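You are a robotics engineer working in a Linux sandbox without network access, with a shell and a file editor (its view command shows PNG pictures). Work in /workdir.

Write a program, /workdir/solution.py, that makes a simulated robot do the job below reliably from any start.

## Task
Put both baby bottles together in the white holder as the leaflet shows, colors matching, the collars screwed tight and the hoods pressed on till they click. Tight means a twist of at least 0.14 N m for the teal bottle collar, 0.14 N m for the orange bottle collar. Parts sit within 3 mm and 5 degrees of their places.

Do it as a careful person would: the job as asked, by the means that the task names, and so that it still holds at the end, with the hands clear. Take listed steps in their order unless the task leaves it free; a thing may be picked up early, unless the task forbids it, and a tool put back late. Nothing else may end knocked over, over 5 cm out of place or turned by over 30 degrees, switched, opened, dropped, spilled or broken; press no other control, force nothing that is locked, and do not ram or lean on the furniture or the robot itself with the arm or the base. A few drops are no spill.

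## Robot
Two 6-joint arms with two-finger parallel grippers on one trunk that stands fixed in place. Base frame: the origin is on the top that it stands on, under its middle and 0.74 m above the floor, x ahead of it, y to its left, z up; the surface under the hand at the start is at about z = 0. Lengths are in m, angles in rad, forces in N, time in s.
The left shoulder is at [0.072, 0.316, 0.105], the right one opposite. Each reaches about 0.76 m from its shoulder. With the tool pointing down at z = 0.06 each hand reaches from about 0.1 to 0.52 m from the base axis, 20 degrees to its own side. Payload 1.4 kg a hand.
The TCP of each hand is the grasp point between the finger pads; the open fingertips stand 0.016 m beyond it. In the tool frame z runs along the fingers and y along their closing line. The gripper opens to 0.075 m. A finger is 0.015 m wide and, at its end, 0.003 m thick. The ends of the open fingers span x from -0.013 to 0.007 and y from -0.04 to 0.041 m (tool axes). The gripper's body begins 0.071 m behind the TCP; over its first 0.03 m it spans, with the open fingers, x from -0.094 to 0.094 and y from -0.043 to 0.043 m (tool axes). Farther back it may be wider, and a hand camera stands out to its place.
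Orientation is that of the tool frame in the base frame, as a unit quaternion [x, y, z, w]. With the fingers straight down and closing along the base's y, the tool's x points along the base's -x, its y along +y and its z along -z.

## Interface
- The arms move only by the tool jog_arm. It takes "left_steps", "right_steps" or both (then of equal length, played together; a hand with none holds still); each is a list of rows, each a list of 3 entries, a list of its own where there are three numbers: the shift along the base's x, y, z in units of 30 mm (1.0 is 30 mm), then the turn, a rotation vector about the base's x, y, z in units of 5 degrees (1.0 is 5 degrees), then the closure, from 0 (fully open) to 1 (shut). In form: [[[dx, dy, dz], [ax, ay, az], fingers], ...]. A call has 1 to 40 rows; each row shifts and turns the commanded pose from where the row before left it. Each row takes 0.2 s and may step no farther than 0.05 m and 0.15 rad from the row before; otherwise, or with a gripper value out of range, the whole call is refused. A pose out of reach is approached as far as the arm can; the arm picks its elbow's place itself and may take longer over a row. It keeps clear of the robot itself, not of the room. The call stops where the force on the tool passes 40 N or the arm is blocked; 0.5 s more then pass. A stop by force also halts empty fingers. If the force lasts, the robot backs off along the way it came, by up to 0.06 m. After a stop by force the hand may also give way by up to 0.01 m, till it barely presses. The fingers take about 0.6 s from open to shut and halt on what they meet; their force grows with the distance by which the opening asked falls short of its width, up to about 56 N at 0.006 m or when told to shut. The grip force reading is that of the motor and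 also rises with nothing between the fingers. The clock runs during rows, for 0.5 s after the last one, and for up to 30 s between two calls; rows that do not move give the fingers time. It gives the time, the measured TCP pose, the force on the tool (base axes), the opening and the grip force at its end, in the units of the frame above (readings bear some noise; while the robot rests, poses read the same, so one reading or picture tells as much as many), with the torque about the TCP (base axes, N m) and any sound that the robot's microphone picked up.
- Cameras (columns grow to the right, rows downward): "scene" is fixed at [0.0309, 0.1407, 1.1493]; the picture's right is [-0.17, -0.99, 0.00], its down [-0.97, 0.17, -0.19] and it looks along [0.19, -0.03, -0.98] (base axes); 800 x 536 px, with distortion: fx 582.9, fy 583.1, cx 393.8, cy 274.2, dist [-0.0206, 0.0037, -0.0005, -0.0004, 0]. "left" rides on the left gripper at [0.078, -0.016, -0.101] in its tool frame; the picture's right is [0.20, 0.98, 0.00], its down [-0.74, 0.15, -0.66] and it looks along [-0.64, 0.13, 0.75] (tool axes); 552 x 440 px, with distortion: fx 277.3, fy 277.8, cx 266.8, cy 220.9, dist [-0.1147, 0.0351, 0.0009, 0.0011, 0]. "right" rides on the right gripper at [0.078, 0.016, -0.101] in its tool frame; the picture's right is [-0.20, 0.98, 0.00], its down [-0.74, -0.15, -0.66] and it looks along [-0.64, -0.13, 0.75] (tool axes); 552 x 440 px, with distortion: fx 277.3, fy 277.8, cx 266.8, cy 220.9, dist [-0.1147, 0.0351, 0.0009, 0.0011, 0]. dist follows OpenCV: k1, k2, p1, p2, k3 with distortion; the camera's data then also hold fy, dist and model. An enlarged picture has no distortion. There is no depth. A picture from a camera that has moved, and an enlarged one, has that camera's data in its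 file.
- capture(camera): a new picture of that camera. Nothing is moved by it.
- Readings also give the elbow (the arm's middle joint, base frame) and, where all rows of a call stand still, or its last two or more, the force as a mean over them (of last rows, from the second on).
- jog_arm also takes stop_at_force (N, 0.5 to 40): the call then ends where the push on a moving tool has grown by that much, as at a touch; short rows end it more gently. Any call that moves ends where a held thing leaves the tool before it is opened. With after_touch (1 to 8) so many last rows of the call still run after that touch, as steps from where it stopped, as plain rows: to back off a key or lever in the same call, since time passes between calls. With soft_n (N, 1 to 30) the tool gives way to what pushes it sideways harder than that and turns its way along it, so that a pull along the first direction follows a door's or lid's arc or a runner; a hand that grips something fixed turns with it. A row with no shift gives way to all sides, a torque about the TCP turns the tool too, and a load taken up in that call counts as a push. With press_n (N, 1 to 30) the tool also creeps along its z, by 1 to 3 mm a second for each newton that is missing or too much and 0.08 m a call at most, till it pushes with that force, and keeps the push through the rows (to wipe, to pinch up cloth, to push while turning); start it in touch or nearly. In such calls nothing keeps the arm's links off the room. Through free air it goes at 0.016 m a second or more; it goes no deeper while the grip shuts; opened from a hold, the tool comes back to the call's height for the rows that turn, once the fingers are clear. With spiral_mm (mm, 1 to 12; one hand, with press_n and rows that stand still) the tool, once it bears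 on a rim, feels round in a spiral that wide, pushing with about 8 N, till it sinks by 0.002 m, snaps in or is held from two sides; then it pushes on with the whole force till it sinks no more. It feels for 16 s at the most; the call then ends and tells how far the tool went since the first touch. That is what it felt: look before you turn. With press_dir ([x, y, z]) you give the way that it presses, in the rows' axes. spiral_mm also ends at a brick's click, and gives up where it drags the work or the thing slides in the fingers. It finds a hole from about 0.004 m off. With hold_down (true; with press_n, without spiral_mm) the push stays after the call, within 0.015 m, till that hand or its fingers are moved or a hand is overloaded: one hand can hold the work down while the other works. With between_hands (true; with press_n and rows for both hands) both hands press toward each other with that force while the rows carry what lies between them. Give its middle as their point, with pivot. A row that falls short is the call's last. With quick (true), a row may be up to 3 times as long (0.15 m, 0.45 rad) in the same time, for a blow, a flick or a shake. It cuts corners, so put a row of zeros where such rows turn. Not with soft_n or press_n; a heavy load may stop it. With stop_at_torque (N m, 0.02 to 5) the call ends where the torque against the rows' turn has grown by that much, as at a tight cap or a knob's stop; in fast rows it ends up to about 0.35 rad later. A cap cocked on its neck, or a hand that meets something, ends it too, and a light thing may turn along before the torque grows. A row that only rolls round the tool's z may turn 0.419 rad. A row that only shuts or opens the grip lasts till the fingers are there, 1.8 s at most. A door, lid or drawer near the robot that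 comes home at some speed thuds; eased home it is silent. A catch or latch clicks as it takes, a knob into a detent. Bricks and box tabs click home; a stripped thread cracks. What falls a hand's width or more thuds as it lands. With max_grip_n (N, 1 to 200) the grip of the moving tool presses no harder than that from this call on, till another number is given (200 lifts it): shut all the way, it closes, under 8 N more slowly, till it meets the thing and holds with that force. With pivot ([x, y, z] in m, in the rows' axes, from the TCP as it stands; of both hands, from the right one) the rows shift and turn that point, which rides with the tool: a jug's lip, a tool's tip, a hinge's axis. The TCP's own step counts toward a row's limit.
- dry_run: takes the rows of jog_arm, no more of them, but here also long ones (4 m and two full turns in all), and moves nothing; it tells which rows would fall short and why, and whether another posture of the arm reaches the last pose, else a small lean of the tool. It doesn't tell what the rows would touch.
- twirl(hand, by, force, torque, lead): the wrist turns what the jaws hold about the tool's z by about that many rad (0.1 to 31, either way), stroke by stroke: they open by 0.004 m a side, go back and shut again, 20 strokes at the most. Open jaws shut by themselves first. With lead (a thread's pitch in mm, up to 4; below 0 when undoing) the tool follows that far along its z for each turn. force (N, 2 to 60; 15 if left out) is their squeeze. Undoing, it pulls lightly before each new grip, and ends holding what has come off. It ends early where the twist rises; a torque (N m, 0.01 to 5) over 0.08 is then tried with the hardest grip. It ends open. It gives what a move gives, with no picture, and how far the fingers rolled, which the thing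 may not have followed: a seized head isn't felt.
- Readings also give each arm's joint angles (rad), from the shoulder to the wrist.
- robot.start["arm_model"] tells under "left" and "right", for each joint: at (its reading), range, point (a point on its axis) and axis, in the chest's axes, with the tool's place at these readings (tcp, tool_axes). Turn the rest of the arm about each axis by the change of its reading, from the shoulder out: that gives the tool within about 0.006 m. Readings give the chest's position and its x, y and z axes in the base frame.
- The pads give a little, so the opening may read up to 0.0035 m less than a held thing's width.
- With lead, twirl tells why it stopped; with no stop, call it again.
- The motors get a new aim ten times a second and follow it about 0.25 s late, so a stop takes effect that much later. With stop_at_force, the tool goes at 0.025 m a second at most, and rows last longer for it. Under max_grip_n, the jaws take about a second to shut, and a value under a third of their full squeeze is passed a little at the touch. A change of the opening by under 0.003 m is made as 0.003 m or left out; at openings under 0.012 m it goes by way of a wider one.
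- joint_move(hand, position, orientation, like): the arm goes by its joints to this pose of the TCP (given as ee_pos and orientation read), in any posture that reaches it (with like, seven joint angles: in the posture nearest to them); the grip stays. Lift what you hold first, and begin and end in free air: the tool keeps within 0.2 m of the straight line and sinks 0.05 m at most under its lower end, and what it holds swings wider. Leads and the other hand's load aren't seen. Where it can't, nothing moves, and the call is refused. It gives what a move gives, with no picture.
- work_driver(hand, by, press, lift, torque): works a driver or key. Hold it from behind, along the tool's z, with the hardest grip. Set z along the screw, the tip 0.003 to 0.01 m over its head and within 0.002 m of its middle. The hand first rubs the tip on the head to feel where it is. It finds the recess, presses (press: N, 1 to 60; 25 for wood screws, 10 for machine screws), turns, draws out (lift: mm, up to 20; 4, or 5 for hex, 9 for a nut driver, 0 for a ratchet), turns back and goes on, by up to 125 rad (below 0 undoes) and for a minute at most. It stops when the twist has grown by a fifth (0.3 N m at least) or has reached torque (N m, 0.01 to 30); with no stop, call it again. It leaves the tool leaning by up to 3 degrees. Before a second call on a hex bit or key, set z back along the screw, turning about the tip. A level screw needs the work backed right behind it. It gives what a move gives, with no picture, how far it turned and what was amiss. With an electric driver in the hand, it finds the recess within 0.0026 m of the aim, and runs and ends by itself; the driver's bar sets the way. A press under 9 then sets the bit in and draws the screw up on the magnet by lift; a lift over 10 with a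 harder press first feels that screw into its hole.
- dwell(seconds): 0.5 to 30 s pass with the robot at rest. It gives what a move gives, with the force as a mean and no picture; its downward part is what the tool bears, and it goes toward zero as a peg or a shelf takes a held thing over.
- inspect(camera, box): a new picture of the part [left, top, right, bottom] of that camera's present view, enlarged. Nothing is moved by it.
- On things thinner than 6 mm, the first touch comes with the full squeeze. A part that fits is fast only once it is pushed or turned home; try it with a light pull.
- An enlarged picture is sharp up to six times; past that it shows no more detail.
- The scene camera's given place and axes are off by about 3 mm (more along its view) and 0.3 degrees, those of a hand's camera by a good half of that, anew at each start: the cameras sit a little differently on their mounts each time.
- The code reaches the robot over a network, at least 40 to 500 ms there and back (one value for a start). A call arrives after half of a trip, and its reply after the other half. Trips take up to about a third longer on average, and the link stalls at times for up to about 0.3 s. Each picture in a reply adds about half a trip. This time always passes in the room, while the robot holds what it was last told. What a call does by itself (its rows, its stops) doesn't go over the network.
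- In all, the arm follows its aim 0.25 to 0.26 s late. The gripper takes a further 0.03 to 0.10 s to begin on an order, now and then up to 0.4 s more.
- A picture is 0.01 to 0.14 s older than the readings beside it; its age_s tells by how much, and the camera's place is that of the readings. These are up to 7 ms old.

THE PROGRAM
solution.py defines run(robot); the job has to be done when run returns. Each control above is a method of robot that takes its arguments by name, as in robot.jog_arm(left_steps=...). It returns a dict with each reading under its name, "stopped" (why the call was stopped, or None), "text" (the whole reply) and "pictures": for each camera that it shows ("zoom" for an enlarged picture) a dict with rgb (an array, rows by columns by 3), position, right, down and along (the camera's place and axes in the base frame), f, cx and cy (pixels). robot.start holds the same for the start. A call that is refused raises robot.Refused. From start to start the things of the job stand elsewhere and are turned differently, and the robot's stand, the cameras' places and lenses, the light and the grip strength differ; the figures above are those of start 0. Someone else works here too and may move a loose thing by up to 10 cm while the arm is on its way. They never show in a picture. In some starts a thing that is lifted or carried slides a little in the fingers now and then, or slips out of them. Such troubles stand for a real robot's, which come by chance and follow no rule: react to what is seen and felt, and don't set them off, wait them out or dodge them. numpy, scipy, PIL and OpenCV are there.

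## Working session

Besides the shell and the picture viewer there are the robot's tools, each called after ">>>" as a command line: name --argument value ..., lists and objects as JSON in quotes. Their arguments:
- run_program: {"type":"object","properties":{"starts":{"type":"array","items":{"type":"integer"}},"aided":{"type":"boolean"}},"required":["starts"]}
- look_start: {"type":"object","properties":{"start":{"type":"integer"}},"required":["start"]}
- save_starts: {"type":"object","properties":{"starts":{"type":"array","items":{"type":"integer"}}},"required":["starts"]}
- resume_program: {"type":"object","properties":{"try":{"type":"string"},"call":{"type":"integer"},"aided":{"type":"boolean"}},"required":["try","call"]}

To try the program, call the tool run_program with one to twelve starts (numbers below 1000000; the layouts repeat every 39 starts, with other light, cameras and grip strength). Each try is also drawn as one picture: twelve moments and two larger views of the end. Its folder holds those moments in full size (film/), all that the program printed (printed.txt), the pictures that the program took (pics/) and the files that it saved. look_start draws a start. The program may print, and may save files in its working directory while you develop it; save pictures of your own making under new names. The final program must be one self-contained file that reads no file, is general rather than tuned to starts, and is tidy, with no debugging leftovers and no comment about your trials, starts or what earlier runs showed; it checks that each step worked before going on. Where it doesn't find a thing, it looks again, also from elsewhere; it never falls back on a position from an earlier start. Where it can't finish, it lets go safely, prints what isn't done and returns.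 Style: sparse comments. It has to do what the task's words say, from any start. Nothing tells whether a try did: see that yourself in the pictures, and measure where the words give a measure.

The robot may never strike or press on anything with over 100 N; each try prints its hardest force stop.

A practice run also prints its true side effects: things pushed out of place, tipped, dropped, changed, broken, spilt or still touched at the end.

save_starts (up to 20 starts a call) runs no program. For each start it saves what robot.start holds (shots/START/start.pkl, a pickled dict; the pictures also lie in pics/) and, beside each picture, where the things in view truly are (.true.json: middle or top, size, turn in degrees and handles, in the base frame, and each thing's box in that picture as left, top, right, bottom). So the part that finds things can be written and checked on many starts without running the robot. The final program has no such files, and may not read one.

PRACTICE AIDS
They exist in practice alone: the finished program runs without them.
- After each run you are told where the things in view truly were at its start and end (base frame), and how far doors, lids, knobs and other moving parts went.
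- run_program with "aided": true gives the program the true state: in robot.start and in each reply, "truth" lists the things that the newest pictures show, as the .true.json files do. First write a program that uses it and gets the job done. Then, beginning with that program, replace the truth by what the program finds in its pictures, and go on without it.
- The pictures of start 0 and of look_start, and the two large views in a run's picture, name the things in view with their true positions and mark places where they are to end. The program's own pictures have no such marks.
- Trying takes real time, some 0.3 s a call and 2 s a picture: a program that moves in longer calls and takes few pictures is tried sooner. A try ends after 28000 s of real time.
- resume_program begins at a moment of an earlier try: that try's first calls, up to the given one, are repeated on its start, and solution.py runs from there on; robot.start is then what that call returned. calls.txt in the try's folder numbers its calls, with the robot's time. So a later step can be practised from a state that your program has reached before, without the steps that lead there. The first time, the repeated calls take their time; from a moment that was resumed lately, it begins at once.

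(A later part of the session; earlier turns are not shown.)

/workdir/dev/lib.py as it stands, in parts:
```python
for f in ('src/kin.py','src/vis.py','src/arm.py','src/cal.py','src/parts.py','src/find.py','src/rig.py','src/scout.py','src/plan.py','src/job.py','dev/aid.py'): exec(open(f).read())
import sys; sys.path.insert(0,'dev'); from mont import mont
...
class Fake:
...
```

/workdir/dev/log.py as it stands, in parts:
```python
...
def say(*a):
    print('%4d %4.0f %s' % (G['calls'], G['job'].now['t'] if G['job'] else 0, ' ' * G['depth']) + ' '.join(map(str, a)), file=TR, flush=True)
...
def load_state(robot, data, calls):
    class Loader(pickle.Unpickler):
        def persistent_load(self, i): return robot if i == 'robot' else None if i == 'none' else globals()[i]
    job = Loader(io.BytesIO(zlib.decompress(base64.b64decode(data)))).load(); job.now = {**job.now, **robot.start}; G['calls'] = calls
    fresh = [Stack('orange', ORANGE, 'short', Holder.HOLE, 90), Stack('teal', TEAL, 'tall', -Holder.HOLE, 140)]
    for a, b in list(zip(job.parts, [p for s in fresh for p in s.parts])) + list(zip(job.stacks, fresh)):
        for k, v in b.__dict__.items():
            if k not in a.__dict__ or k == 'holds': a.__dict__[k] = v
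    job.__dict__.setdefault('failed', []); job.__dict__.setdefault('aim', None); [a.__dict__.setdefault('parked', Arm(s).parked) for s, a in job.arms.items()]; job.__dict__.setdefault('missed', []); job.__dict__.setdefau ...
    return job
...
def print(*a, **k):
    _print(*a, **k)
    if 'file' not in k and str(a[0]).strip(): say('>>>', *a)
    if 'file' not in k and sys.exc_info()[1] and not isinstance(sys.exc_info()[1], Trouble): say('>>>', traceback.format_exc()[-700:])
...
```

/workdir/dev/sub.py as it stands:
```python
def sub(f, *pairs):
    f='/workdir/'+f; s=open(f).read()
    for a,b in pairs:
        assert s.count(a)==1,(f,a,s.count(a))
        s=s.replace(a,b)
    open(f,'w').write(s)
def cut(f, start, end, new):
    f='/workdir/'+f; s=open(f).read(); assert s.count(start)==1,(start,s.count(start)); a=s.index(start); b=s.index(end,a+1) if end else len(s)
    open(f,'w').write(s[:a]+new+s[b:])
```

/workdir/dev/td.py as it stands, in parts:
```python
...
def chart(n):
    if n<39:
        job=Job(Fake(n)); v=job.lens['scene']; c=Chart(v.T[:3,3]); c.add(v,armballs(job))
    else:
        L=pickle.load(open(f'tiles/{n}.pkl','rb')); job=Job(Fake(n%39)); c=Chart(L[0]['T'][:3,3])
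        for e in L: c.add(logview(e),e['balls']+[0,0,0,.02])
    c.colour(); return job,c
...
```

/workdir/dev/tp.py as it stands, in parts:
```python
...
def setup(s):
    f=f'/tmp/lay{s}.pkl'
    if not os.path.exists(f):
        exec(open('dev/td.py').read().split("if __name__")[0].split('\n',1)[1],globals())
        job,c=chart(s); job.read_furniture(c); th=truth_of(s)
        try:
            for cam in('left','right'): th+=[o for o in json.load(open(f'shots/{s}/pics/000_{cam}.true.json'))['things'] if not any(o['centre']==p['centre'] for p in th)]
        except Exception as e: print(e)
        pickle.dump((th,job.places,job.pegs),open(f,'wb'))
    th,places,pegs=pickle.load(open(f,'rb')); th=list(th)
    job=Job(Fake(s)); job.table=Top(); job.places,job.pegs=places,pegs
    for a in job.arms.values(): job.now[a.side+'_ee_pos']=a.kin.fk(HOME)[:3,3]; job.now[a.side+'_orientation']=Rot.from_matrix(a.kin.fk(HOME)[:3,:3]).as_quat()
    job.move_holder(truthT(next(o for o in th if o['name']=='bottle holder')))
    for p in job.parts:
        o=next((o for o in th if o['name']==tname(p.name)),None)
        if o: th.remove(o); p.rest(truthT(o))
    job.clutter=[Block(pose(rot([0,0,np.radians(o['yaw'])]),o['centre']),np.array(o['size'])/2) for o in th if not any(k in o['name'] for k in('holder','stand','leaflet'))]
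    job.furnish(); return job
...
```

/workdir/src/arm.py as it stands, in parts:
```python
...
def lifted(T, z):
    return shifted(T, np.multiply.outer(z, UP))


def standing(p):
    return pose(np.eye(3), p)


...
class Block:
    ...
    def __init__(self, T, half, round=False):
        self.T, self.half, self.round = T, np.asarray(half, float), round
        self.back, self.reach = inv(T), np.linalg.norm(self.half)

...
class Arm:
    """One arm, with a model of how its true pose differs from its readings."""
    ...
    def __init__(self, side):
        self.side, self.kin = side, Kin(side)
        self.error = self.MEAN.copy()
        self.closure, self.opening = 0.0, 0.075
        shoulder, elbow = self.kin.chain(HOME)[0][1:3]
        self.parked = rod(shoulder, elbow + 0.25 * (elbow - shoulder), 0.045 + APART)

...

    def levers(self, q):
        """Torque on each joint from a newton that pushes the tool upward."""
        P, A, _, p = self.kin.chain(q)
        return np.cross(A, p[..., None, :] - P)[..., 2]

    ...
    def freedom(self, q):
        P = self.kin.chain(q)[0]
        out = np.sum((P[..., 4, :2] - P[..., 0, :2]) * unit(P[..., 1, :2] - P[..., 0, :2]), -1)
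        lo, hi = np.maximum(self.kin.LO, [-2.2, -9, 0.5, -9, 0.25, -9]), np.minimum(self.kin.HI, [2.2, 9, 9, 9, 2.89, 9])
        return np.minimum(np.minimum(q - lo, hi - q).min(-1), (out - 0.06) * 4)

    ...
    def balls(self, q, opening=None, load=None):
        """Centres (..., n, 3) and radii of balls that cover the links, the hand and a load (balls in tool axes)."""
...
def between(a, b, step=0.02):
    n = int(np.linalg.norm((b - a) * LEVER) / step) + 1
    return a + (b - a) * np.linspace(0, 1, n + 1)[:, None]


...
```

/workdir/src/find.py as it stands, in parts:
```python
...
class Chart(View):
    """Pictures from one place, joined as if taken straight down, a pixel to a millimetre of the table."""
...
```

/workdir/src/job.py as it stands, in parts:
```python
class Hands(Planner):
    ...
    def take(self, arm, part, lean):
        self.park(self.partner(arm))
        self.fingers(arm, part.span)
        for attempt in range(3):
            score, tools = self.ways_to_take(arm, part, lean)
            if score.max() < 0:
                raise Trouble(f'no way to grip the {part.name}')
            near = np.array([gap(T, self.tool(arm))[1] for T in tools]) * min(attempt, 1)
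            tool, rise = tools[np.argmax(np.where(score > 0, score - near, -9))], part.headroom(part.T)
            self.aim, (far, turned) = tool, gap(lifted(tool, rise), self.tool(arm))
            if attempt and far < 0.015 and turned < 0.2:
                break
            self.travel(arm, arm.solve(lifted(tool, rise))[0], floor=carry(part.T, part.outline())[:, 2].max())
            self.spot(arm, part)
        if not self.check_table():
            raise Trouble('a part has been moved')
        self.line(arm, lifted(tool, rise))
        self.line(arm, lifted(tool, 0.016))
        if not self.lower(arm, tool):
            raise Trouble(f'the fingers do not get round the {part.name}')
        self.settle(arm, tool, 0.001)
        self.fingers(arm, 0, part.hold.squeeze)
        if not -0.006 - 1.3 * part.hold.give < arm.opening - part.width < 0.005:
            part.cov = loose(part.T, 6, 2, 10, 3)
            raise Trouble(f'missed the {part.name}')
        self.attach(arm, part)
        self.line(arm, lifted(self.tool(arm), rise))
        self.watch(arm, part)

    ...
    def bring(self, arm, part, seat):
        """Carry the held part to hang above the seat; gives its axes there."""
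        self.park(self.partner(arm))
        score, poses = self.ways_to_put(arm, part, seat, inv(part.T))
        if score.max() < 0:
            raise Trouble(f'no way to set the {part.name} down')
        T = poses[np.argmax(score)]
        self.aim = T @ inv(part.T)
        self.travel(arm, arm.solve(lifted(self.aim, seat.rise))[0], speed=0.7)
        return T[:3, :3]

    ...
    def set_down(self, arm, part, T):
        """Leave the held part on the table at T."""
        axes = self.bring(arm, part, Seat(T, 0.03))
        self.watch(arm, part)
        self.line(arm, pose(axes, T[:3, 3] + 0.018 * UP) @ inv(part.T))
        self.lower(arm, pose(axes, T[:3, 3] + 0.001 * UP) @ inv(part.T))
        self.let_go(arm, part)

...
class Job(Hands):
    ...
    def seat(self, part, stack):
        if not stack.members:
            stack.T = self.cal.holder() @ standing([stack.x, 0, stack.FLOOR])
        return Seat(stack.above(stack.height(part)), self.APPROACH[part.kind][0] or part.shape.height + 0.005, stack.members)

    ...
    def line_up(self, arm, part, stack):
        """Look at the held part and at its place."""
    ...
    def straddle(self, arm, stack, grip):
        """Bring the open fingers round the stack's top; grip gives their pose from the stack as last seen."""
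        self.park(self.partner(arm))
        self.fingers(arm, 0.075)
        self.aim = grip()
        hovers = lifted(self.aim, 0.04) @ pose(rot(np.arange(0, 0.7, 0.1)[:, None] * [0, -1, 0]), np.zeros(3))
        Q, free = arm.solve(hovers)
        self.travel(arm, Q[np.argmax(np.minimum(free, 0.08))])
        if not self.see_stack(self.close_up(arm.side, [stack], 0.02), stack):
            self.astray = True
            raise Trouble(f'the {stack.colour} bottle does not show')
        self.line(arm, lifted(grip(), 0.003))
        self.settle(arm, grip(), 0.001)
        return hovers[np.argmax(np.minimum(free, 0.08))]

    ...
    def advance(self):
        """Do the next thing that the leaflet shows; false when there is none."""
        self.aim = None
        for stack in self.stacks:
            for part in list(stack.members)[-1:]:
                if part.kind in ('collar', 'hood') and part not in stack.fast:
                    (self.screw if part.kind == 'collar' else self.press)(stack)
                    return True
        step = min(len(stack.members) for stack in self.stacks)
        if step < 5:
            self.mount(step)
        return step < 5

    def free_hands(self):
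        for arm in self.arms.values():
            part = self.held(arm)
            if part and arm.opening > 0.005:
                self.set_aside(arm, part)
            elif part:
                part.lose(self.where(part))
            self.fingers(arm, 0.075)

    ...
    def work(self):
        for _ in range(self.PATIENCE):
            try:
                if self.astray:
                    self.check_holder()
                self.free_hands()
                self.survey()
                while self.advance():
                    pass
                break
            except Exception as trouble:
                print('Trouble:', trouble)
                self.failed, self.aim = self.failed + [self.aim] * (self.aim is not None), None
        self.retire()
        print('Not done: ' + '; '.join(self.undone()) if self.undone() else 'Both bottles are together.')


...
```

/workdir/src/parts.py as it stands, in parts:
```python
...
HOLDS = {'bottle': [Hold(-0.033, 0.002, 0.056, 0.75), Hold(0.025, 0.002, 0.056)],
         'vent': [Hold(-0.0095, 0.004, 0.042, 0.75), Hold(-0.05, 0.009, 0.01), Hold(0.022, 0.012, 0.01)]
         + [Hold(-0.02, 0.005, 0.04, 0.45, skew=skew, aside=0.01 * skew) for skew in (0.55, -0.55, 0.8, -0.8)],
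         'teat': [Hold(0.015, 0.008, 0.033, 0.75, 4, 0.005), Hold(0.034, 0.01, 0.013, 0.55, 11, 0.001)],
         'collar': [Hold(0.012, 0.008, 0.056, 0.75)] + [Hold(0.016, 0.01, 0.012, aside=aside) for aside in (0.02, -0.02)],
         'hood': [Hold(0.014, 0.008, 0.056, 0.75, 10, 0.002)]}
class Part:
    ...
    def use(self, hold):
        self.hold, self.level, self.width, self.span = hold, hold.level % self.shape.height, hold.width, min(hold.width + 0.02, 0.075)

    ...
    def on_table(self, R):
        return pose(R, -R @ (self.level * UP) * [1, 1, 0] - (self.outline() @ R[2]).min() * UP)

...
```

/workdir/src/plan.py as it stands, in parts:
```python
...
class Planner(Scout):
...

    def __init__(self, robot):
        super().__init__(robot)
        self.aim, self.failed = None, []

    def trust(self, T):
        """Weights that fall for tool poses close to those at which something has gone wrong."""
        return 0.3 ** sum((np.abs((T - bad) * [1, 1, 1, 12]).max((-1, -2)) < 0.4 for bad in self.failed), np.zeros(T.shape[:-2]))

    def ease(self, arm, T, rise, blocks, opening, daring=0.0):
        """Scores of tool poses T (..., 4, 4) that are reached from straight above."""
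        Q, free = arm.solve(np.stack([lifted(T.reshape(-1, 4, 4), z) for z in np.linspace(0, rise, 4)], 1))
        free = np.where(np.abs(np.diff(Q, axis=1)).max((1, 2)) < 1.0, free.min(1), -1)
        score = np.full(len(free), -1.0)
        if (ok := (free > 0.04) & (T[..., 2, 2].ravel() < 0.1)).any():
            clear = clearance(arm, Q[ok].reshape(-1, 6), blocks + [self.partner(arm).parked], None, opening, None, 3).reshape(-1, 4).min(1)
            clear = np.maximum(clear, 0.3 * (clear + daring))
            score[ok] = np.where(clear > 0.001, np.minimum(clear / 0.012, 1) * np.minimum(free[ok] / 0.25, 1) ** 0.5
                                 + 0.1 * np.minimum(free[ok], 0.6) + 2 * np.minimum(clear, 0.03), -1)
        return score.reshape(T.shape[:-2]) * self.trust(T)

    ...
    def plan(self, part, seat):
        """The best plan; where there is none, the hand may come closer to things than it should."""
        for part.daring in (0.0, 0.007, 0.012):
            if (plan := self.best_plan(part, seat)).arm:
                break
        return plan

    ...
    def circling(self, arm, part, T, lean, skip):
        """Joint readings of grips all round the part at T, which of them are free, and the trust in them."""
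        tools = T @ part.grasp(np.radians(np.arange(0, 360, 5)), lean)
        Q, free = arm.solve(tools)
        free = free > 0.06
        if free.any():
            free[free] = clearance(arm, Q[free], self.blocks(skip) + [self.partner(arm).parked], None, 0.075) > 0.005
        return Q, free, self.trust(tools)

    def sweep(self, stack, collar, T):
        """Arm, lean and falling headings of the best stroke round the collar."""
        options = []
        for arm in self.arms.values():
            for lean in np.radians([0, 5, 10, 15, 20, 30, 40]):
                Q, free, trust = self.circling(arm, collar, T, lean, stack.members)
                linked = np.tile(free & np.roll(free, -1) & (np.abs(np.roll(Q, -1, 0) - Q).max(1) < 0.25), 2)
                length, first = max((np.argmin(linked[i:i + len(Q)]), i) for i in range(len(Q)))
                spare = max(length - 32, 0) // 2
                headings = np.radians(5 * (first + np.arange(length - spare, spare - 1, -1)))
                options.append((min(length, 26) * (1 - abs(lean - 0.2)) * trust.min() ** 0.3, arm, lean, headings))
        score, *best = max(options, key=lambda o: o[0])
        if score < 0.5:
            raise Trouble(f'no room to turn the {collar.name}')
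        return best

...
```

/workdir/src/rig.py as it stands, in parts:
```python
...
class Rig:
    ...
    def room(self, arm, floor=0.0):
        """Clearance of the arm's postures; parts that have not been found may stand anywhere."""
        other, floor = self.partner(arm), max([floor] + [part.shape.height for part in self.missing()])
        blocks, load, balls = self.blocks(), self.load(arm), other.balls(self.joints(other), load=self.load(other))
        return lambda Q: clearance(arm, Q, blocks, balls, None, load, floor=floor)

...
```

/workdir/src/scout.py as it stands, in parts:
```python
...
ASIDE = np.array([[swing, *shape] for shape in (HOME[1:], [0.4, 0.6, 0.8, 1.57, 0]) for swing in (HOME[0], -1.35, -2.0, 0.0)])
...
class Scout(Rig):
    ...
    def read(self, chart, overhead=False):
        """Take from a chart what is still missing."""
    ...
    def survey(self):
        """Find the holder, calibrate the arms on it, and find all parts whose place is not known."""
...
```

```bash
cd /workdir && python - <<'E'
exec(open('dev/sub.py').read())
sub('src/arm.py',
("""        self.closure, self.opening = 0.0, 0.075
""","""        self.closure, self.opening, self.aim, self.failed = 0.0, 0.075, None, []
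"""),
("""    def levers(self, q):
""","""    def trust(self, T):
        \"\"\"Weights that fall for tool poses close to aims at which something has gone wrong.\"\"\"
        return 0.3 ** sum((np.abs((T - bad) * [1, 1, 1, 12]).max((-1, -2)) < 0.4 for bad in self.failed), np.zeros(T.shape[:-2]))

    def levers(self, q):
"""))
cut('src/plan.py',"    def __init__(self, robot):\n        super().__init__(robot)\n        self.aim","    def ease(","")
sub('src/plan.py',("* self.trust(T)","* arm.trust(T)"),("self.trust(tools)","arm.trust(tools)"),
("* trust.min() ** 0.3,","* trust[(first + length // 2) % len(Q)] ** 0.5,"))
s=open('src/job.py').read().replace('self.aim, (far','arm.aim, (far').replace('self.aim = T','arm.aim = T').replace('lifted(self.aim','lifted(arm.aim').replace('self.aim = grip','arm.aim = grip'); open('src/job.py','w').write(s)
sub('src/job.py',("""        self.aim = None
""","""        for arm in self.arms.values():
            arm.aim = None
"""),
("""                self.failed, self.aim = self.failed + [self.aim] * (self.aim is not None), None
""","""                for arm in self.arms.values():
                    arm.failed, arm.aim = arm.failed + [arm.aim] * (arm.aim is not None), None
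"""))
sub('dev/log.py',("job.__dict__.setdefault('failed', []); job.__dict__.setdefault('aim', None); [a.__dict__.setdefault('parked', Arm(s).parked) for s, a in job.arms.items()];","[a.__dict__.setdefault(k, v) for s, a in job.arms.items() for k, v in Arm(s).__dict__.items()];"))
sub('dev/td.py',("Chart(v.T[:3,3])","Chart('scene',v.T[:3,3])"),("Chart(L[0]['T'][:3,3])","Chart('scene',L[0]['T'][:3,3])"))
E
cat > dev/t6.py <<'E'
exec(open('dev/lib.py').read())
arm=Arm('right')
for q in ASIDE[[0,4]]:
    C,r=arm.balls(q); print(q,arm.freedom(q).round(2),'low',(C[5:,2]-r[5:]).min().round(3),'high',(C[:,2]+r).max().round(2),'reach',(np.linalg.norm(C[:,:2]-arm.kin.base[:2],axis=1)+r).max().round(2))
C,r=arm.balls(between(ASIDE[0],ASIDE[4])); print((C[:,5:,2]-r[5:]).min(1).round(2))
job=Job(Fake(0)); print(job.room(job.arms['right'])(ASIDE).round(3))
E
OMP_NUM_THREADS=1 python dev/t6.py; OMP_NUM_THREADS=1 python dev/sim.py 11 28; ls runs/033_start111/v/*.bin runs/033_start112/v/*.bin| xargs -n1 basename | tr '\n' ' '
```

```text
[-0.7  -0.5   1.5   1.2   1.57  0.  ] 0.27 low 0.313 high 0.56 reach 0.26
[-0.7   0.4   0.6   0.8   1.57  0.  ] 0.1 low 0.342 high 0.6 reach 0.54
[0.31 0.32 0.32 0.32 0.33 0.33 0.34 0.34 0.34 0.34 0.35 0.35 0.35 0.35 0.35 0.35 0.35 0.35 0.35 0.35 0.35 0.35 0.35 0.35 0.35 0.35 0.35 0.34 0.34]
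[0.05 0.05 0.05 0.05 0.05 0.05 0.05 0.05]
11 8 calls 6s cpu 0s Trouble: 'Top' object has no attribute 'project'Traceback (most recent call last):
  File "<string>", line 339, in work
  File "<string>", line 249, in survey
  File "<string>", line 239, in check_holder
  File "<string>", line 213, in comb
AttributeError: 'Top' object has no attribute 'project'
 | Trouble: 'Top' object has no attribute 'project'Traceback (most recent call last):
  File "<string>", line 339, in work
  File "<string>", line 249, in survey
  File "<string>", line 239, in check_holder
  File "<string>", line 213, in comb
AttributeError: 'Top' object has no attribute 'project'
 | Trouble: 'Top' object has no attribute 'project'Traceback (most recent call last):
  File "<string>", line 339, in work
  File "<string>", line 249, in survey
  File "<string>", line 239, in check_holder
  File "<string>", line 213, in comb
AttributeError: 'Top' object has no attribute 'project'
 | Not done: the short bottle is not on the orange side; the short vent is not on the orange side; the teat is not on the orange side; the orange collar is not on the orange side; the orange hood is not on the orange side; the tall bottle is not on the teal side; the tall vent is not on the teal side; the teat is not on the teal side; the teal collar is not on the teal side; the teal hood is not on the teal side
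28 8 calls 6s cpu 0s Trouble: 'Top' object has no attribute 'project'Traceback (most recent call last):
  File "<string>", line 339, in work
  File "<string>", line 249, in survey
  File "<string>", line 239, in check_holder
  File "<string>", line 213, in comb
AttributeError: 'Top' object has no attribute 'project'
 | Trouble: 'Top' object has no attribute 'project'Traceback (most recent call last):
  File "<string>", line 339, in work
  File "<string>", line 249, in survey
  File "<string>", line 239, in check_holder
  File "<string>", line 213, in comb
AttributeError: 'Top' object has no attribute 'project'
 | Trouble: 'Top' object has no attribute 'project'Traceback (most recent call last):
  File "<string>", line 339, in work
  File "<string>", line 249, in survey
  File "<string>", line 239, in check_holder
  File "<string>", line 213, in comb
AttributeError: 'Top' object has no attribute 'project'
 | Not done: the short bottle is not on the orange side; the short vent is not on the orange side; the teat is not on the orange side; the orange collar is not on the orange side; the orange hood is not on the orange side; the tall bottle is not on the teal side; the tall vent is not on the teal side; the teat is not on the teal side; the teal collar is not on the teal side; the teal hood is not on the teal side
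state121.bin state155.bin state188.bin state2.bin state223.bin state238.bin state258.bin state273.bin state293.bin state331.bin state362.bin state395.bin state464.bin state504.bin state551.bin state580.bin state598.bin state631.bin state646.bin state86.bin state164.bin state197.bin state2.bin state231.bin state254.bin state288.bin state313.bin state346.bin state364.bin state382.bin state400.bin state418.bin state425.bin state442.bin state474.bin state505.bin state538.bin state583.bin state585.bin state615.bin state649.bin state720.bin state751.bin state766.bin state797.bin state812.bin 
```

```bash
cd /workdir && grep -n 'move_holder' dev/tp.py dev/td.py dev/ds.py | cut -c1-200; sed -i 's/job.move_holder(/job.holder_found=True; job.move_holder(/' dev/tp.py; OMP_NUM_THREADS=1 python dev/sim.py 11 28
cat > dev/e_teat.py <<'E'


def _work(self):
    for force in (3, 4, 5, 3, 4):
        try:
            HOLDS['teat'][0] = HOLDS['teat'][0]._replace(squeeze=force)
            part = min((p for p in self.parts if p.kind == 'teat'), key=lambda p: -p.T[1, 3]); part.holds = HOLDS['teat']; stack = self.stacks[0]
            plan = self.plan(part, self.seat(part, stack)); part.use(plan.hold); say('FORCE', force); T = part.T.copy()
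            self.take(plan.arm, part, plan.lean)
            self.bring(plan.arm, part, self.seat(part, stack)); self.line_up(plan.arm, part, stack); say('opening', plan.arm.opening)
            self.set_down(plan.arm, part, part.on_table(np.eye(3)) @ standing([*T[:2, 3], 0]))
        except Trouble as t:
            say('>>>', t); self.free_hands(); self.survey()
Job.work=_work
E
./res 033_start111 223 dev/e_teat.py; (nohup ./simall > /tmp/simall.txt 2>&1 &)
```

```text
dev/tp.py:19:    job.move_holder(truthT(next(o for o in th if o['name']=='bottle holder')))
11 424 calls 591s cpu 14s Both bottles are together.
28 381 calls 552s cpu 14s Both bottles are together.
```

>>> resume_program --try "033_start111" --call 223 --aided true

```text
start 111: the program ran to its end; ended at 363 s after 0 calls; force stops 0; side effects: none; picture: runs/035_start111/film.png
truly, at the start (base frame, m): bottle holder middle [0.281, -0.108, 0.016], turned -84.0 degrees; tall baby bottle middle [0.097, -0.017, 0.07], turned 148.0 degrees; long vent tube middle [0.315, 0.06, 0.017], turned 80.0 degrees; wide teat middle [0.339, 0.317, 0.019], turned -58.0 degrees; short baby bottle middle [0.132, 0.088, 0.045], turned 153.0 degrees; short vent tube middle [0.475, 0.295, 0.014], turned -177.0 degrees; wide teat middle [0.393, -0.197, 0.019], turned -100.0 degrees; teal bottle collar middle [0.149, -0.417, 0.01], turned 21.0 degrees; teal bottle hood middle [0.307, -0.374, 0.024], turned 9.0 degrees; orange bottle collar middle [0.196, -0.311, 0.01], turned 152.0 degrees; orange bottle hood middle [0.406, -0.091, 0.024], turned 36.0 degrees; drying stand middle [0.41, 0.135, 0.023], turned -90.0 degrees; leaflet middle [0.57, -0.038, 0.133], turned -87.0 degrees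; pink button rim middle [0.315, -0.64, 0.012], turned -90.0 degrees; blue button rim middle [0.245, -0.64, 0.012], turned -90.0 degrees; orange button rim middle [0.385, -0.71, 0.012], turned -90.0 degrees
truly, at the end (base frame, m): bottle holder middle [0.281, -0.108, 0.016], turned -84.0 degrees; tall baby bottle middle [0.275, -0.057, 0.076], turned 18.0 degrees; long vent tube middle [0.275, -0.057, 0.087], turned 61.0 degrees; wide teat middle [0.339, 0.317, 0.019], turned -58.0 degrees; short baby bottle middle [0.286, -0.159, 0.051], turned 66.0 degrees; short vent tube middle [0.287, -0.159, 0.062], turned 89.0 degrees; wide teat middle [0.393, -0.197, 0.019], turned -100.0 degrees; teal bottle collar middle [0.149, -0.417, 0.01], turned 21.0 degrees; teal bottle hood middle [0.307, -0.374, 0.024], turned 9.0 degrees; orange bottle collar middle [0.196, -0.311, 0.01], turned 152.0 degrees; orange bottle hood middle [0.406, -0.091, 0.024], turned 36.0 degrees; drying stand middle [0.41, 0.135, 0.023], turned -90.0 degrees; blue button rim middle [0.245, -0.64, 0.012], turned -90.0 degrees; pink button rim middle [0.315, -0.64, 0.012], turned -90.0 degrees; leaflet middle [0.57, -0.038, 0.133], turned -87.0 degrees; orange button rim middle [0.385, -0.71, 0.012], turned -90.0 degrees
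```

```bash
cd /workdir && cat /tmp/simall.txt | tail -50; ls runs/035_start111; cat runs/035_start111/printed.txt | tail -20; cat runs/035_start111/trace.txt | tail -20; cat dev/e_teat.py; cat res
```

```text
39
calls.txt
film
film.png
pics
printed.txt
solution.py
trace.txt
v
Traceback (most recent call last):
  File "solution.py", line 2271, in run
    if 'STATE' in globals(): load_state(robot, *STATE).work()
                             ~~~~~~~~~~^^^^^^^^^^^^^^^
  File "solution.py", line 2235, in load_state
    job = Loader(io.BytesIO(zlib.decompress(base64.b64decode(data)))).load(); job.now = {**job.now, **robot.start}; G['calls'] = calls
TypeError: Hold.__new__() takes from 4 to 9 positional arguments but 10 were given

                                                                                                                                                                                                                                                                                                                                                                                                                                                                                                                                                                                                                                                                                                                                                                                                                                                                                                                                                                                                                                                                                                                                                                                                                                                                                                                                                                                                                                                                                                                                                                                                                                                                                                                              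                                                                                                                                                                                                                                                                                                                                                                                                                                                                                                                                                                                                                                                                                                                                                                                                                                                                                                                                                                                                                                                                                                                                                                                                                                                                                                                                                                                          
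   0    0 >>> Traceback (most recent call last):
  File "solution.py", line 2271, in run
    if 'STATE' in globals(): load_state(robot, *STATE).work()
                             ~~~~~~~~~~^^^^^^^^^^^^^^^
  File "solution.py", line 2235, in load_state
    job = Loader(io.BytesIO(zlib.decompress(base64.b64decode(data)))).load(); job.now = {**job.now, **robot.start}; G['calls'] = calls
TypeError: Hold.__new__() takes from 4 to 9 positional arguments but 10 were given

   0    0 >>> Traceback (most recent call last):
  File "solution.py", line 2271, in run
    if 'STATE' in globals(): load_state(robot, *STATE).work()
                             ~~~~~~~~~~^^^^^^^^^^^^^^^
  File "solution.py", line 2235, in load_state
    job = Loader(io.BytesIO(zlib.decompress(base64.b64decode(data)))).load(); job.now = {**job.now, **robot.start}; G['calls'] = calls
TypeError: Hold.__new__() takes from 4 to 9 positional arguments but 10 were given

   0    0 end 93 MB


def _work(self):
    for force in (3, 4, 5, 3, 4):
        try:
            HOLDS['teat'][0] = HOLDS['teat'][0]._replace(squeeze=force)
            part = min((p for p in self.parts if p.kind == 'teat'), key=lambda p: -p.T[1, 3]); part.holds = HOLDS['teat']; stack = self.stacks[0]
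            plan = self.plan(part, self.seat(part, stack)); part.use(plan.hold); say('FORCE', force); T = part.T.copy()
            self.take(plan.arm, part, plan.lean)
            self.bring(plan.arm, part, self.seat(part, stack)); self.line_up(plan.arm, part, stack); say('opening', plan.arm.opening)
            self.set_down(plan.arm, part, part.on_table(np.eye(3)) @ standing([*T[:2, 3], 0]))
        except Trouble as t:
            say('>>>', t); self.free_hands(); self.survey()
Job.work=_work
#!/bin/sh
# res RUNFOLDER CALL [extra files]: build a solution that goes on from that state
cd /workdir; d=$1; c=$2; shift; shift
python -c "import base64;print('\nSTATE = (%r, $c)' % base64.b64encode(open('runs/$d/v/state$c.bin','rb').read()))" > dev/_state.py
./mk "$@" dev/log.py dev/_state.py
```

```bash
cd /workdir && wc -l src/*.py && cat src/job.py
```

```text
   235 src/arm.py
    87 src/cal.py
   179 src/find.py
   352 src/job.py
    99 src/kin.py
   171 src/parts.py
   150 src/plan.py
   297 src/rig.py
   276 src/scout.py
   279 src/vis.py
  2125 total


class Hands(Planner):
    """Takes parts, keeps track of them in the fingers and sets them down."""

    def spot(self, arm, part):
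        """Find a loose part where it was thought to be."""
        wide = loose(part.T, 7, 5, 8, 7)
        if self.see(self.close_up(arm.side, [part], 0.025), part, wide):
            return
        part.refute()
        raise Trouble(f'the {part.name} is not where it was')

    def take(self, arm, part, lean):
        self.park(self.partner(arm))
        self.fingers(arm, part.span)
        for attempt in range(3):
            score, tools = self.ways_to_take(arm, part, lean)
            if score.max() < 0:
                raise Trouble(f'no way to grip the {part.name}')
            near = np.array([gap(T, self.tool(arm))[1] for T in tools]) * min(attempt, 1)
            tool, rise = tools[np.argmax(np.where(score > 0, score - near, -9))], part.headroom(part.T)
            arm.aim, (far, turned) = tool, gap(lifted(tool, rise), self.tool(arm))
            if attempt and far < 0.015 and turned < 0.2:
                break
            self.travel(arm, arm.solve(lifted(tool, rise))[0], floor=carry(part.T, part.outline())[:, 2].max())
            self.spot(arm, part)
        if not self.check_table():
            raise Trouble('a part has been moved')
        self.line(arm, lifted(tool, rise))
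        self.line(arm, lifted(tool, 0.016))
        if not self.lower(arm, tool):
            raise Trouble(f'the fingers do not get round the {part.name}')
        self.settle(arm, tool, 0.001)
        self.fingers(arm, 0, part.hold.squeeze)
        if not -0.006 - 1.3 * part.hold.give < arm.opening - part.width < 0.005:
            part.cov = loose(part.T, 6, 2, 10, 3)
            raise Trouble(f'missed the {part.name}')
        self.attach(arm, part)
        self.line(arm, lifted(self.tool(arm), rise))
        self.watch(arm, part)

    def attach(self, arm, part):
        """The fingers centre the part and square its axis to the closing line."""
        part.hand, part.T, part.cov = arm, inv(self.tool(arm)) @ part.T, part.spread(4, 4, 4, 12, 8)
        if not part.hold.aside:
            middle, z = carry(part.T, part.level * UP) * [1, 0, 1], unit(part.T[:3, 2] * [1, 0, 1])
            part.T = pose(np.stack([np.cross([0, 1, 0], z), [0, 1, 0], z], 1), middle - part.level * z)
            part.cov = part.spread(1.2, 0.5, 1.2, 0.7, 1.5)

    def watch(self, arm, part, view=None):
        """Make sure of the held part, which may have slid in the fingers."""
        if arm.opening < 0.005:
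            self.dropped(part)
        view = view or self.close_up(arm.side, [part], 0.02)
        part.cov = part.cov + part.spread(0.4, 0.1, 0.4, 0.2, 0.7)
        if not any(self.see(view, part, part.spread(mm, 0.7, mm, 1.5, 2 * mm), least) for mm, least in ((4, 0.6), (10, 0.35))):
            raise Trouble(f'the {part.name} does not show in the fingers')

    def bring(self, arm, part, seat):
        """Carry the held part to hang above the seat; gives its axes there."""
        self.park(self.partner(arm))
        score, poses = self.ways_to_put(arm, part, seat, inv(part.T))
        if score.max() < 0:
            raise Trouble(f'no way to set the {part.name} down')
        T = poses[np.argmax(score)]
        arm.aim = T @ inv(part.T)
        self.travel(arm, arm.solve(lifted(arm.aim, seat.rise))[0], speed=0.7)
        return T[:3, :3]

    def let_go(self, arm, part):
        if arm.opening < 0.005:
            self.dropped(part)
        part.rest(self.where(part))
        part.cov = loose(part.T, 3, 1.5, 4, 2)
        self.fingers(arm, part.span)
        self.line(arm, lifted(self.tool(arm), part.headroom(part.T)))

    def set_down(self, arm, part, T):
        """Leave the held part on the table at T."""
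        axes = self.bring(arm, part, Seat(T, 0.03))
        self.watch(arm, part)
        self.line(arm, pose(axes, T[:3, 3] + 0.018 * UP) @ inv(part.T))
        self.lower(arm, pose(axes, T[:3, 3] + 0.001 * UP) @ inv(part.T))
        self.let_go(arm, part)

    def set_aside(self, arm, part):
        """Leave the held part at a free spot nearby, standing if that can be done."""
        options, here = [], self.where(part)[:3, 3]
        for k, R in enumerate(part.rests() + [self.where(part)[:3, :3]]):
            for T in self.free_spots(part, R)[:40]:
                score = self.ways_to_put(arm, part, Seat(T, 0.03), inv(part.T))[0].max()
                if score > 0:
                    options.append((score - 2 * k - np.linalg.norm(T[:3, 3] - here), T))
        if not options:
            raise Trouble(f'no room for the {part.name}')
        T = max(options, key=lambda o: o[0])[1]
        axes = self.bring(arm, part, Seat(T, 0.03))
        self.lower(arm, pose(axes, T[:3, 3] + 0.001 * UP) @ inv(part.T))
        self.let_go(arm, part)


class Job(Hands):
    # Heights above its place at which a part is first lined up, looked at again and let go.
    APPROACH = {'bottle': (0.045, 0.034, 0.001), 'vent': (None, 0.035, 0.011), 'teat': (0.025, 0.014, 0.001),
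                'collar': (0.06, 0.022, 0.0), 'hood': (0.055, 0.02, 0.0)}
    TIGHT, PATIENCE = 0.2, 20

    def seat(self, part, stack):
        if not stack.members:
            stack.T = self.cal.holder() @ standing([stack.x, 0, stack.FLOOR])
        return Seat(stack.above(stack.height(part)), self.APPROACH[part.kind][0] or part.shape.height + 0.005, stack.members)

    def see_stack(self, view, stack):
        stack.steady()
        return self.see(view, stack, loose(stack.T, 4, 1, 0, 1), 0.33)

    def line_up(self, arm, part, stack):
        """Look at the held part and at its place."""
        view = self.close_up(arm.side, [part] + [stack] * bool(stack.members), 0.02)
        self.watch(arm, part, view)
        there = self.see_stack(view, stack) if stack.members else None
        for camera in (arm.side, 'scene'):
            if there is None:
                self.cal.loosen(1)
                there = self.look_at_holder(camera)
        if there is False:
            self.astray = True
            raise Trouble(f'the place of the {part.name} is not where it was')

    def agrees(self, part, T, within, degrees):
        miss = carry(self.where(part), part.level * UP) - carry(T, part.level * UP)
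        return np.hypot(*miss[:2]) < within and abs(miss[2]) < 0.7 * within and self.where(part)[2, 2] > np.cos(np.radians(degrees))

    def place(self, arm, part, stack):
        _, near, drop = self.APPROACH[part.kind]
        axes = self.bring(arm, part, self.seat(part, stack))
        tool = lambda z, x=0, y=0: pose(axes, self.seat(part, stack).T[:3, 3] + axes @ [x, y, z]) @ inv(part.T)
        self.line_up(arm, part, stack)
        self.line(arm, tool(self.seat(part, stack).rise - 0.004))
        for aside in 0.0025 * np.array([[0, 0], [1, 0], [-1, 0], [0, 1], [0, -1]]):
            self.line(arm, tool(near))
            self.line_up(arm, part, stack)
            self.settle(arm, tool(near - 0.003, *aside), 0.001)
            if self.lower(arm, tool(drop, *aside)):
                if part.kind == 'collar':
                    self.see(self.close_up(arm.side, [part], 0.02), part, part.spread(4, 0.7, 4, 1.5, 12), 0.6)
                if self.agrees(part, lifted(self.seat(part, stack).T, drop), 0.005, 6):
                    return self.let_go(arm, part)
            part.cov = part.cov + part.spread(1.5, 0.3, 1.5, 0.7, 4)
        self.line(arm, tool(self.seat(part, stack).rise))
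        raise Trouble(f'the {part.name} does not go down')

    def sits(self, arm, part, stack):
        """Whether the part is seen to be in its place, from where the hand is or from elsewhere."""
        for attempt in range(3):
            part.T, part.cov = self.seat(part, stack).T, part.spread(1.2, 1.2, 0.7, 1, 1)
            if attempt:
                Q, _ = self.viewpoints(arm, carry(part.T, part.outline()[-28:]), 0.16, 0.3, part)
                if len(Q):
                    self.travel(arm, self.rng.choice(Q))
            view = self.close_up(arm.side, [part, stack] if stack.members else [part], 0.02)
            if stack.members and self.see_stack(view, stack):
                part.T = self.seat(part, stack).T
            if self.see(view, part, part.spread(4, 4, 5, 9, 9)):
                if self.agrees(part, self.seat(part, stack).T, 0.0045, 4.5):
                    return True
                if attempt:
                    return False
        part.lose(part.T)
        return False

    def mount(self, step):
        """Put one part of this step in its place, the one that is easiest to get there."""
        options, self.heard = [], ''
        pairs = [(p, s) for s in self.stacks if len(s.members) == step for p in self.parts if p.name == s.parts[step].name and not p.seated]
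        for part, stack in pairs:
            if part.T is None and self.sits(self.arm_for(self.cal.holder()[:3, 3]), part, stack):
                return stack.add(part)
        for part, stack in pairs:
            if part.T is not None and not any(plan.score > 0.9 for plan, _, _ in options):
                options.append((self.plan(part, self.seat(part, stack)), part, stack))
        if not options:
            for part in self.loose_parts():
                part.lose(part.T)
            raise Trouble(f'a {self.stacks[0].parts[step].kind} is not to be found')
        plan, part, stack = max(options, key=lambda o: o[0].score)
        if not (arm := plan.arm):
            part.refute()
            raise Trouble(f'no way to get the {part.name} to its place')
        part.use(plan.hold)
        self.take(arm, part, plan.lean)
        if plan.relay is not None:
            return self.set_down(arm, part, plan.relay)
        self.place(arm, part, stack)
        if not self.sits(arm, part, stack):
            raise Trouble(f'the {part.name} does not sit right')
        stack.add(part)

    def straddle(self, arm, stack, grip):
        """Bring the open fingers round the stack's top; grip gives their pose from the stack as last seen."""
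        self.park(self.partner(arm))
        self.fingers(arm, 0.075)
        arm.aim = grip()
        hovers = lifted(arm.aim, 0.04) @ pose(rot(np.arange(0, 0.7, 0.1)[:, None] * [0, -1, 0]), np.zeros(3))
        Q, free = arm.solve(hovers)
        self.travel(arm, Q[np.argmax(np.minimum(free, 0.08))])
        if not self.see_stack(self.close_up(arm.side, [stack], 0.02), stack):
            self.astray = True
            raise Trouble(f'the {stack.colour} bottle does not show')
        self.line(arm, lifted(grip(), 0.003))
        self.settle(arm, grip(), 0.001)
        return hovers[np.argmax(np.minimum(free, 0.08))]

    def clamp(self, arm, part, force):
        self.fingers(arm, 0, force)
        if abs(arm.opening - part.width) > 0.006:
            raise Trouble(f'missed the {part.name}')

    def stroke(self, arm, part, poses, push):
        """Grip the part and turn it through the poses while pushing it down; gives the twist felt at the end."""
        self.settle(arm, poses[0], 0.0015)
        self.clamp(arm, part, min(2 * push + 8, 52))
        Q = arm.solve(poses)[0]
        pressed = arm.leaning(Q, push)
        stopped = self.follow(arm, np.array([Q[0], pressed[0]]), 0.2) or self.follow(arm, pressed, 0.75)
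        twist = self.now[arm.side + '_torque'][2]
        if not stopped:
            self.follow(arm, np.array([pressed[-1], Q[-1]]), 0.2)
        self.fingers(arm, 0.075)
        if stopped:
            raise Trouble(f'stopped while turning the {part.name} ({stopped})')
        return twist

    def sunk(self, arm, stack, part):
        """How far the part is seen to lie below the height at which it was set on the stack."""
        view = self.close_up(arm.side, [stack], 0.02)
        stack.members[part] = z = stack.height(part) - stack.TRAVEL / 2
        stack.steady()
        part.cov = part.spread(2, 2, 3, 1, 1)
        if self.see(view, part, part.spread(4, 4, 5, 3, 3)):
            return stack.FLOOR + z + stack.TRAVEL / 2 - part.T[2, 3]

    def screw(self, stack):
        """Turn the collar stroke by stroke. Pressed onto the holder the bottle holds still, and it slips before the thread can strip."""
        collar = list(stack.members)[-1]
        frame = lambda turned: stack.above(stack.height(collar) - 0.006 - min(turned * stack.PITCH / (2 * np.pi), stack.TRAVEL))
        arm, lean, headings = self.sweep(stack, collar, frame(7))
        poses = lambda: np.array([frame(stack.turned + headings[0] - h) @ collar.grasp(h, lean) for h in headings])
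        middle, twists, push = len(headings) // 2, [], 14
        hover = self.straddle(arm, stack, lambda: poses()[middle])
        self.glide(arm, poses()[middle::-1], 0.9)
        while True:
            twists.append(self.stroke(arm, collar, poses(), push))
            stack.turned += headings[0] - headings[-1]
            if stack.turned < 10 or stack.running is None:
                stack.running = min(np.median(twists), 0.15)
            tight = stack.turned > 11 and twists[-1] - stack.running > self.TIGHT
            if tight or stack.turned > 36:
                break
            push = min(push + 4 * (stack.turned > 11.5), 30)
            self.glide(arm, poses()[::-1], 1.0)
        self.glide(arm, poses()[:middle - 1:-1], 0.9)
        self.line(arm, hover)
        sunk = self.sunk(arm, stack, collar)
        stack.members[collar] = stack.height(collar) - stack.TRAVEL
        stack.steady()
        if max(twists) - stack.running < 0.15 or sunk is not None and sunk < 0.002:
            stack.turned = 0.0
            raise Trouble(f'the {collar.name} does not screw down tight')
        stack.fast.add(collar)

    def press(self, stack):
        """Grip the hood and push it down harder and harder till it clicks."""
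        hood = list(stack.members)[-1]
        arm, lean, heading = self.stiffest(stack, hood)
        hover = self.straddle(arm, stack, lambda: stack.above(stack.height(hood)) @ hood.grasp(heading, lean))
        self.clamp(arm, hood, 48)
        aim = q = self.joints(arm)
        for force in range(10, 60, 5):
            if 'snap' in self.heard or self.now[arm.side + '_force'][2] > 35:
                break
            last, aim = aim, arm.leaning(q, force)
            if self.follow(arm, np.array([last, aim]), 0.2):
                aim = self.joints(arm)
                break
        self.follow(arm, np.array([aim, self.joints(arm)]), 0.2)
        self.fingers(arm, 0.075)
        self.line(arm, hover)
        if 'snap' not in self.heard:
            raise Trouble(f'the {hood.name} does not click')
        stack.members[hood] -= 0.0015
        stack.fast.add(hood)

    def advance(self):
        """Do the next thing that the leaflet shows; false when there is none."""
        for arm in self.arms.values():
            arm.aim = None
        for stack in self.stacks:
            for part in list(stack.members)[-1:]:
                if part.kind in ('collar', 'hood') and part not in stack.fast:
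                    (self.screw if part.kind == 'collar' else self.press)(stack)
                    return True
        step = min(len(stack.members) for stack in self.stacks)
        if step < 5:
            self.mount(step)
        return step < 5

    def free_hands(self):
        for arm in self.arms.values():
            part = self.held(arm)
            if part and arm.opening > 0.005:
                self.set_aside(arm, part)
            elif part:
                part.lose(self.where(part))
            self.fingers(arm, 0.075)

    def undone(self):
        out = []
        for stack in self.stacks:
            out += [f'the {part.name} is not on the {stack.colour} side' for part in stack.parts[len(stack.members):]]
            out += [f'the {part.name} is not fast' for part in stack.members if part.kind in ('collar', 'hood') and part not in stack.fast]
        return out

    def retire(self):
        for _ in range(3):
            try:
                self.free_hands()
                return self.park()
            except Exception as trouble:
                print('Trouble:', trouble)

    def work(self):
        for _ in range(self.PATIENCE):
            try:
                if self.astray:
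                    self.check_holder()
                self.free_hands()
                self.survey()
                while self.advance():
                    pass
                break
            except Exception as trouble:
                print('Trouble:', trouble)
                for arm in self.arms.values():
                    arm.failed, arm.aim = arm.failed + [arm.aim] * (arm.aim is not None), None
        self.retire()
        print('Not done: ' + '; '.join(self.undone()) if self.undone() else 'Both bottles are together.')


def run(robot):
    Job(robot).work()
```

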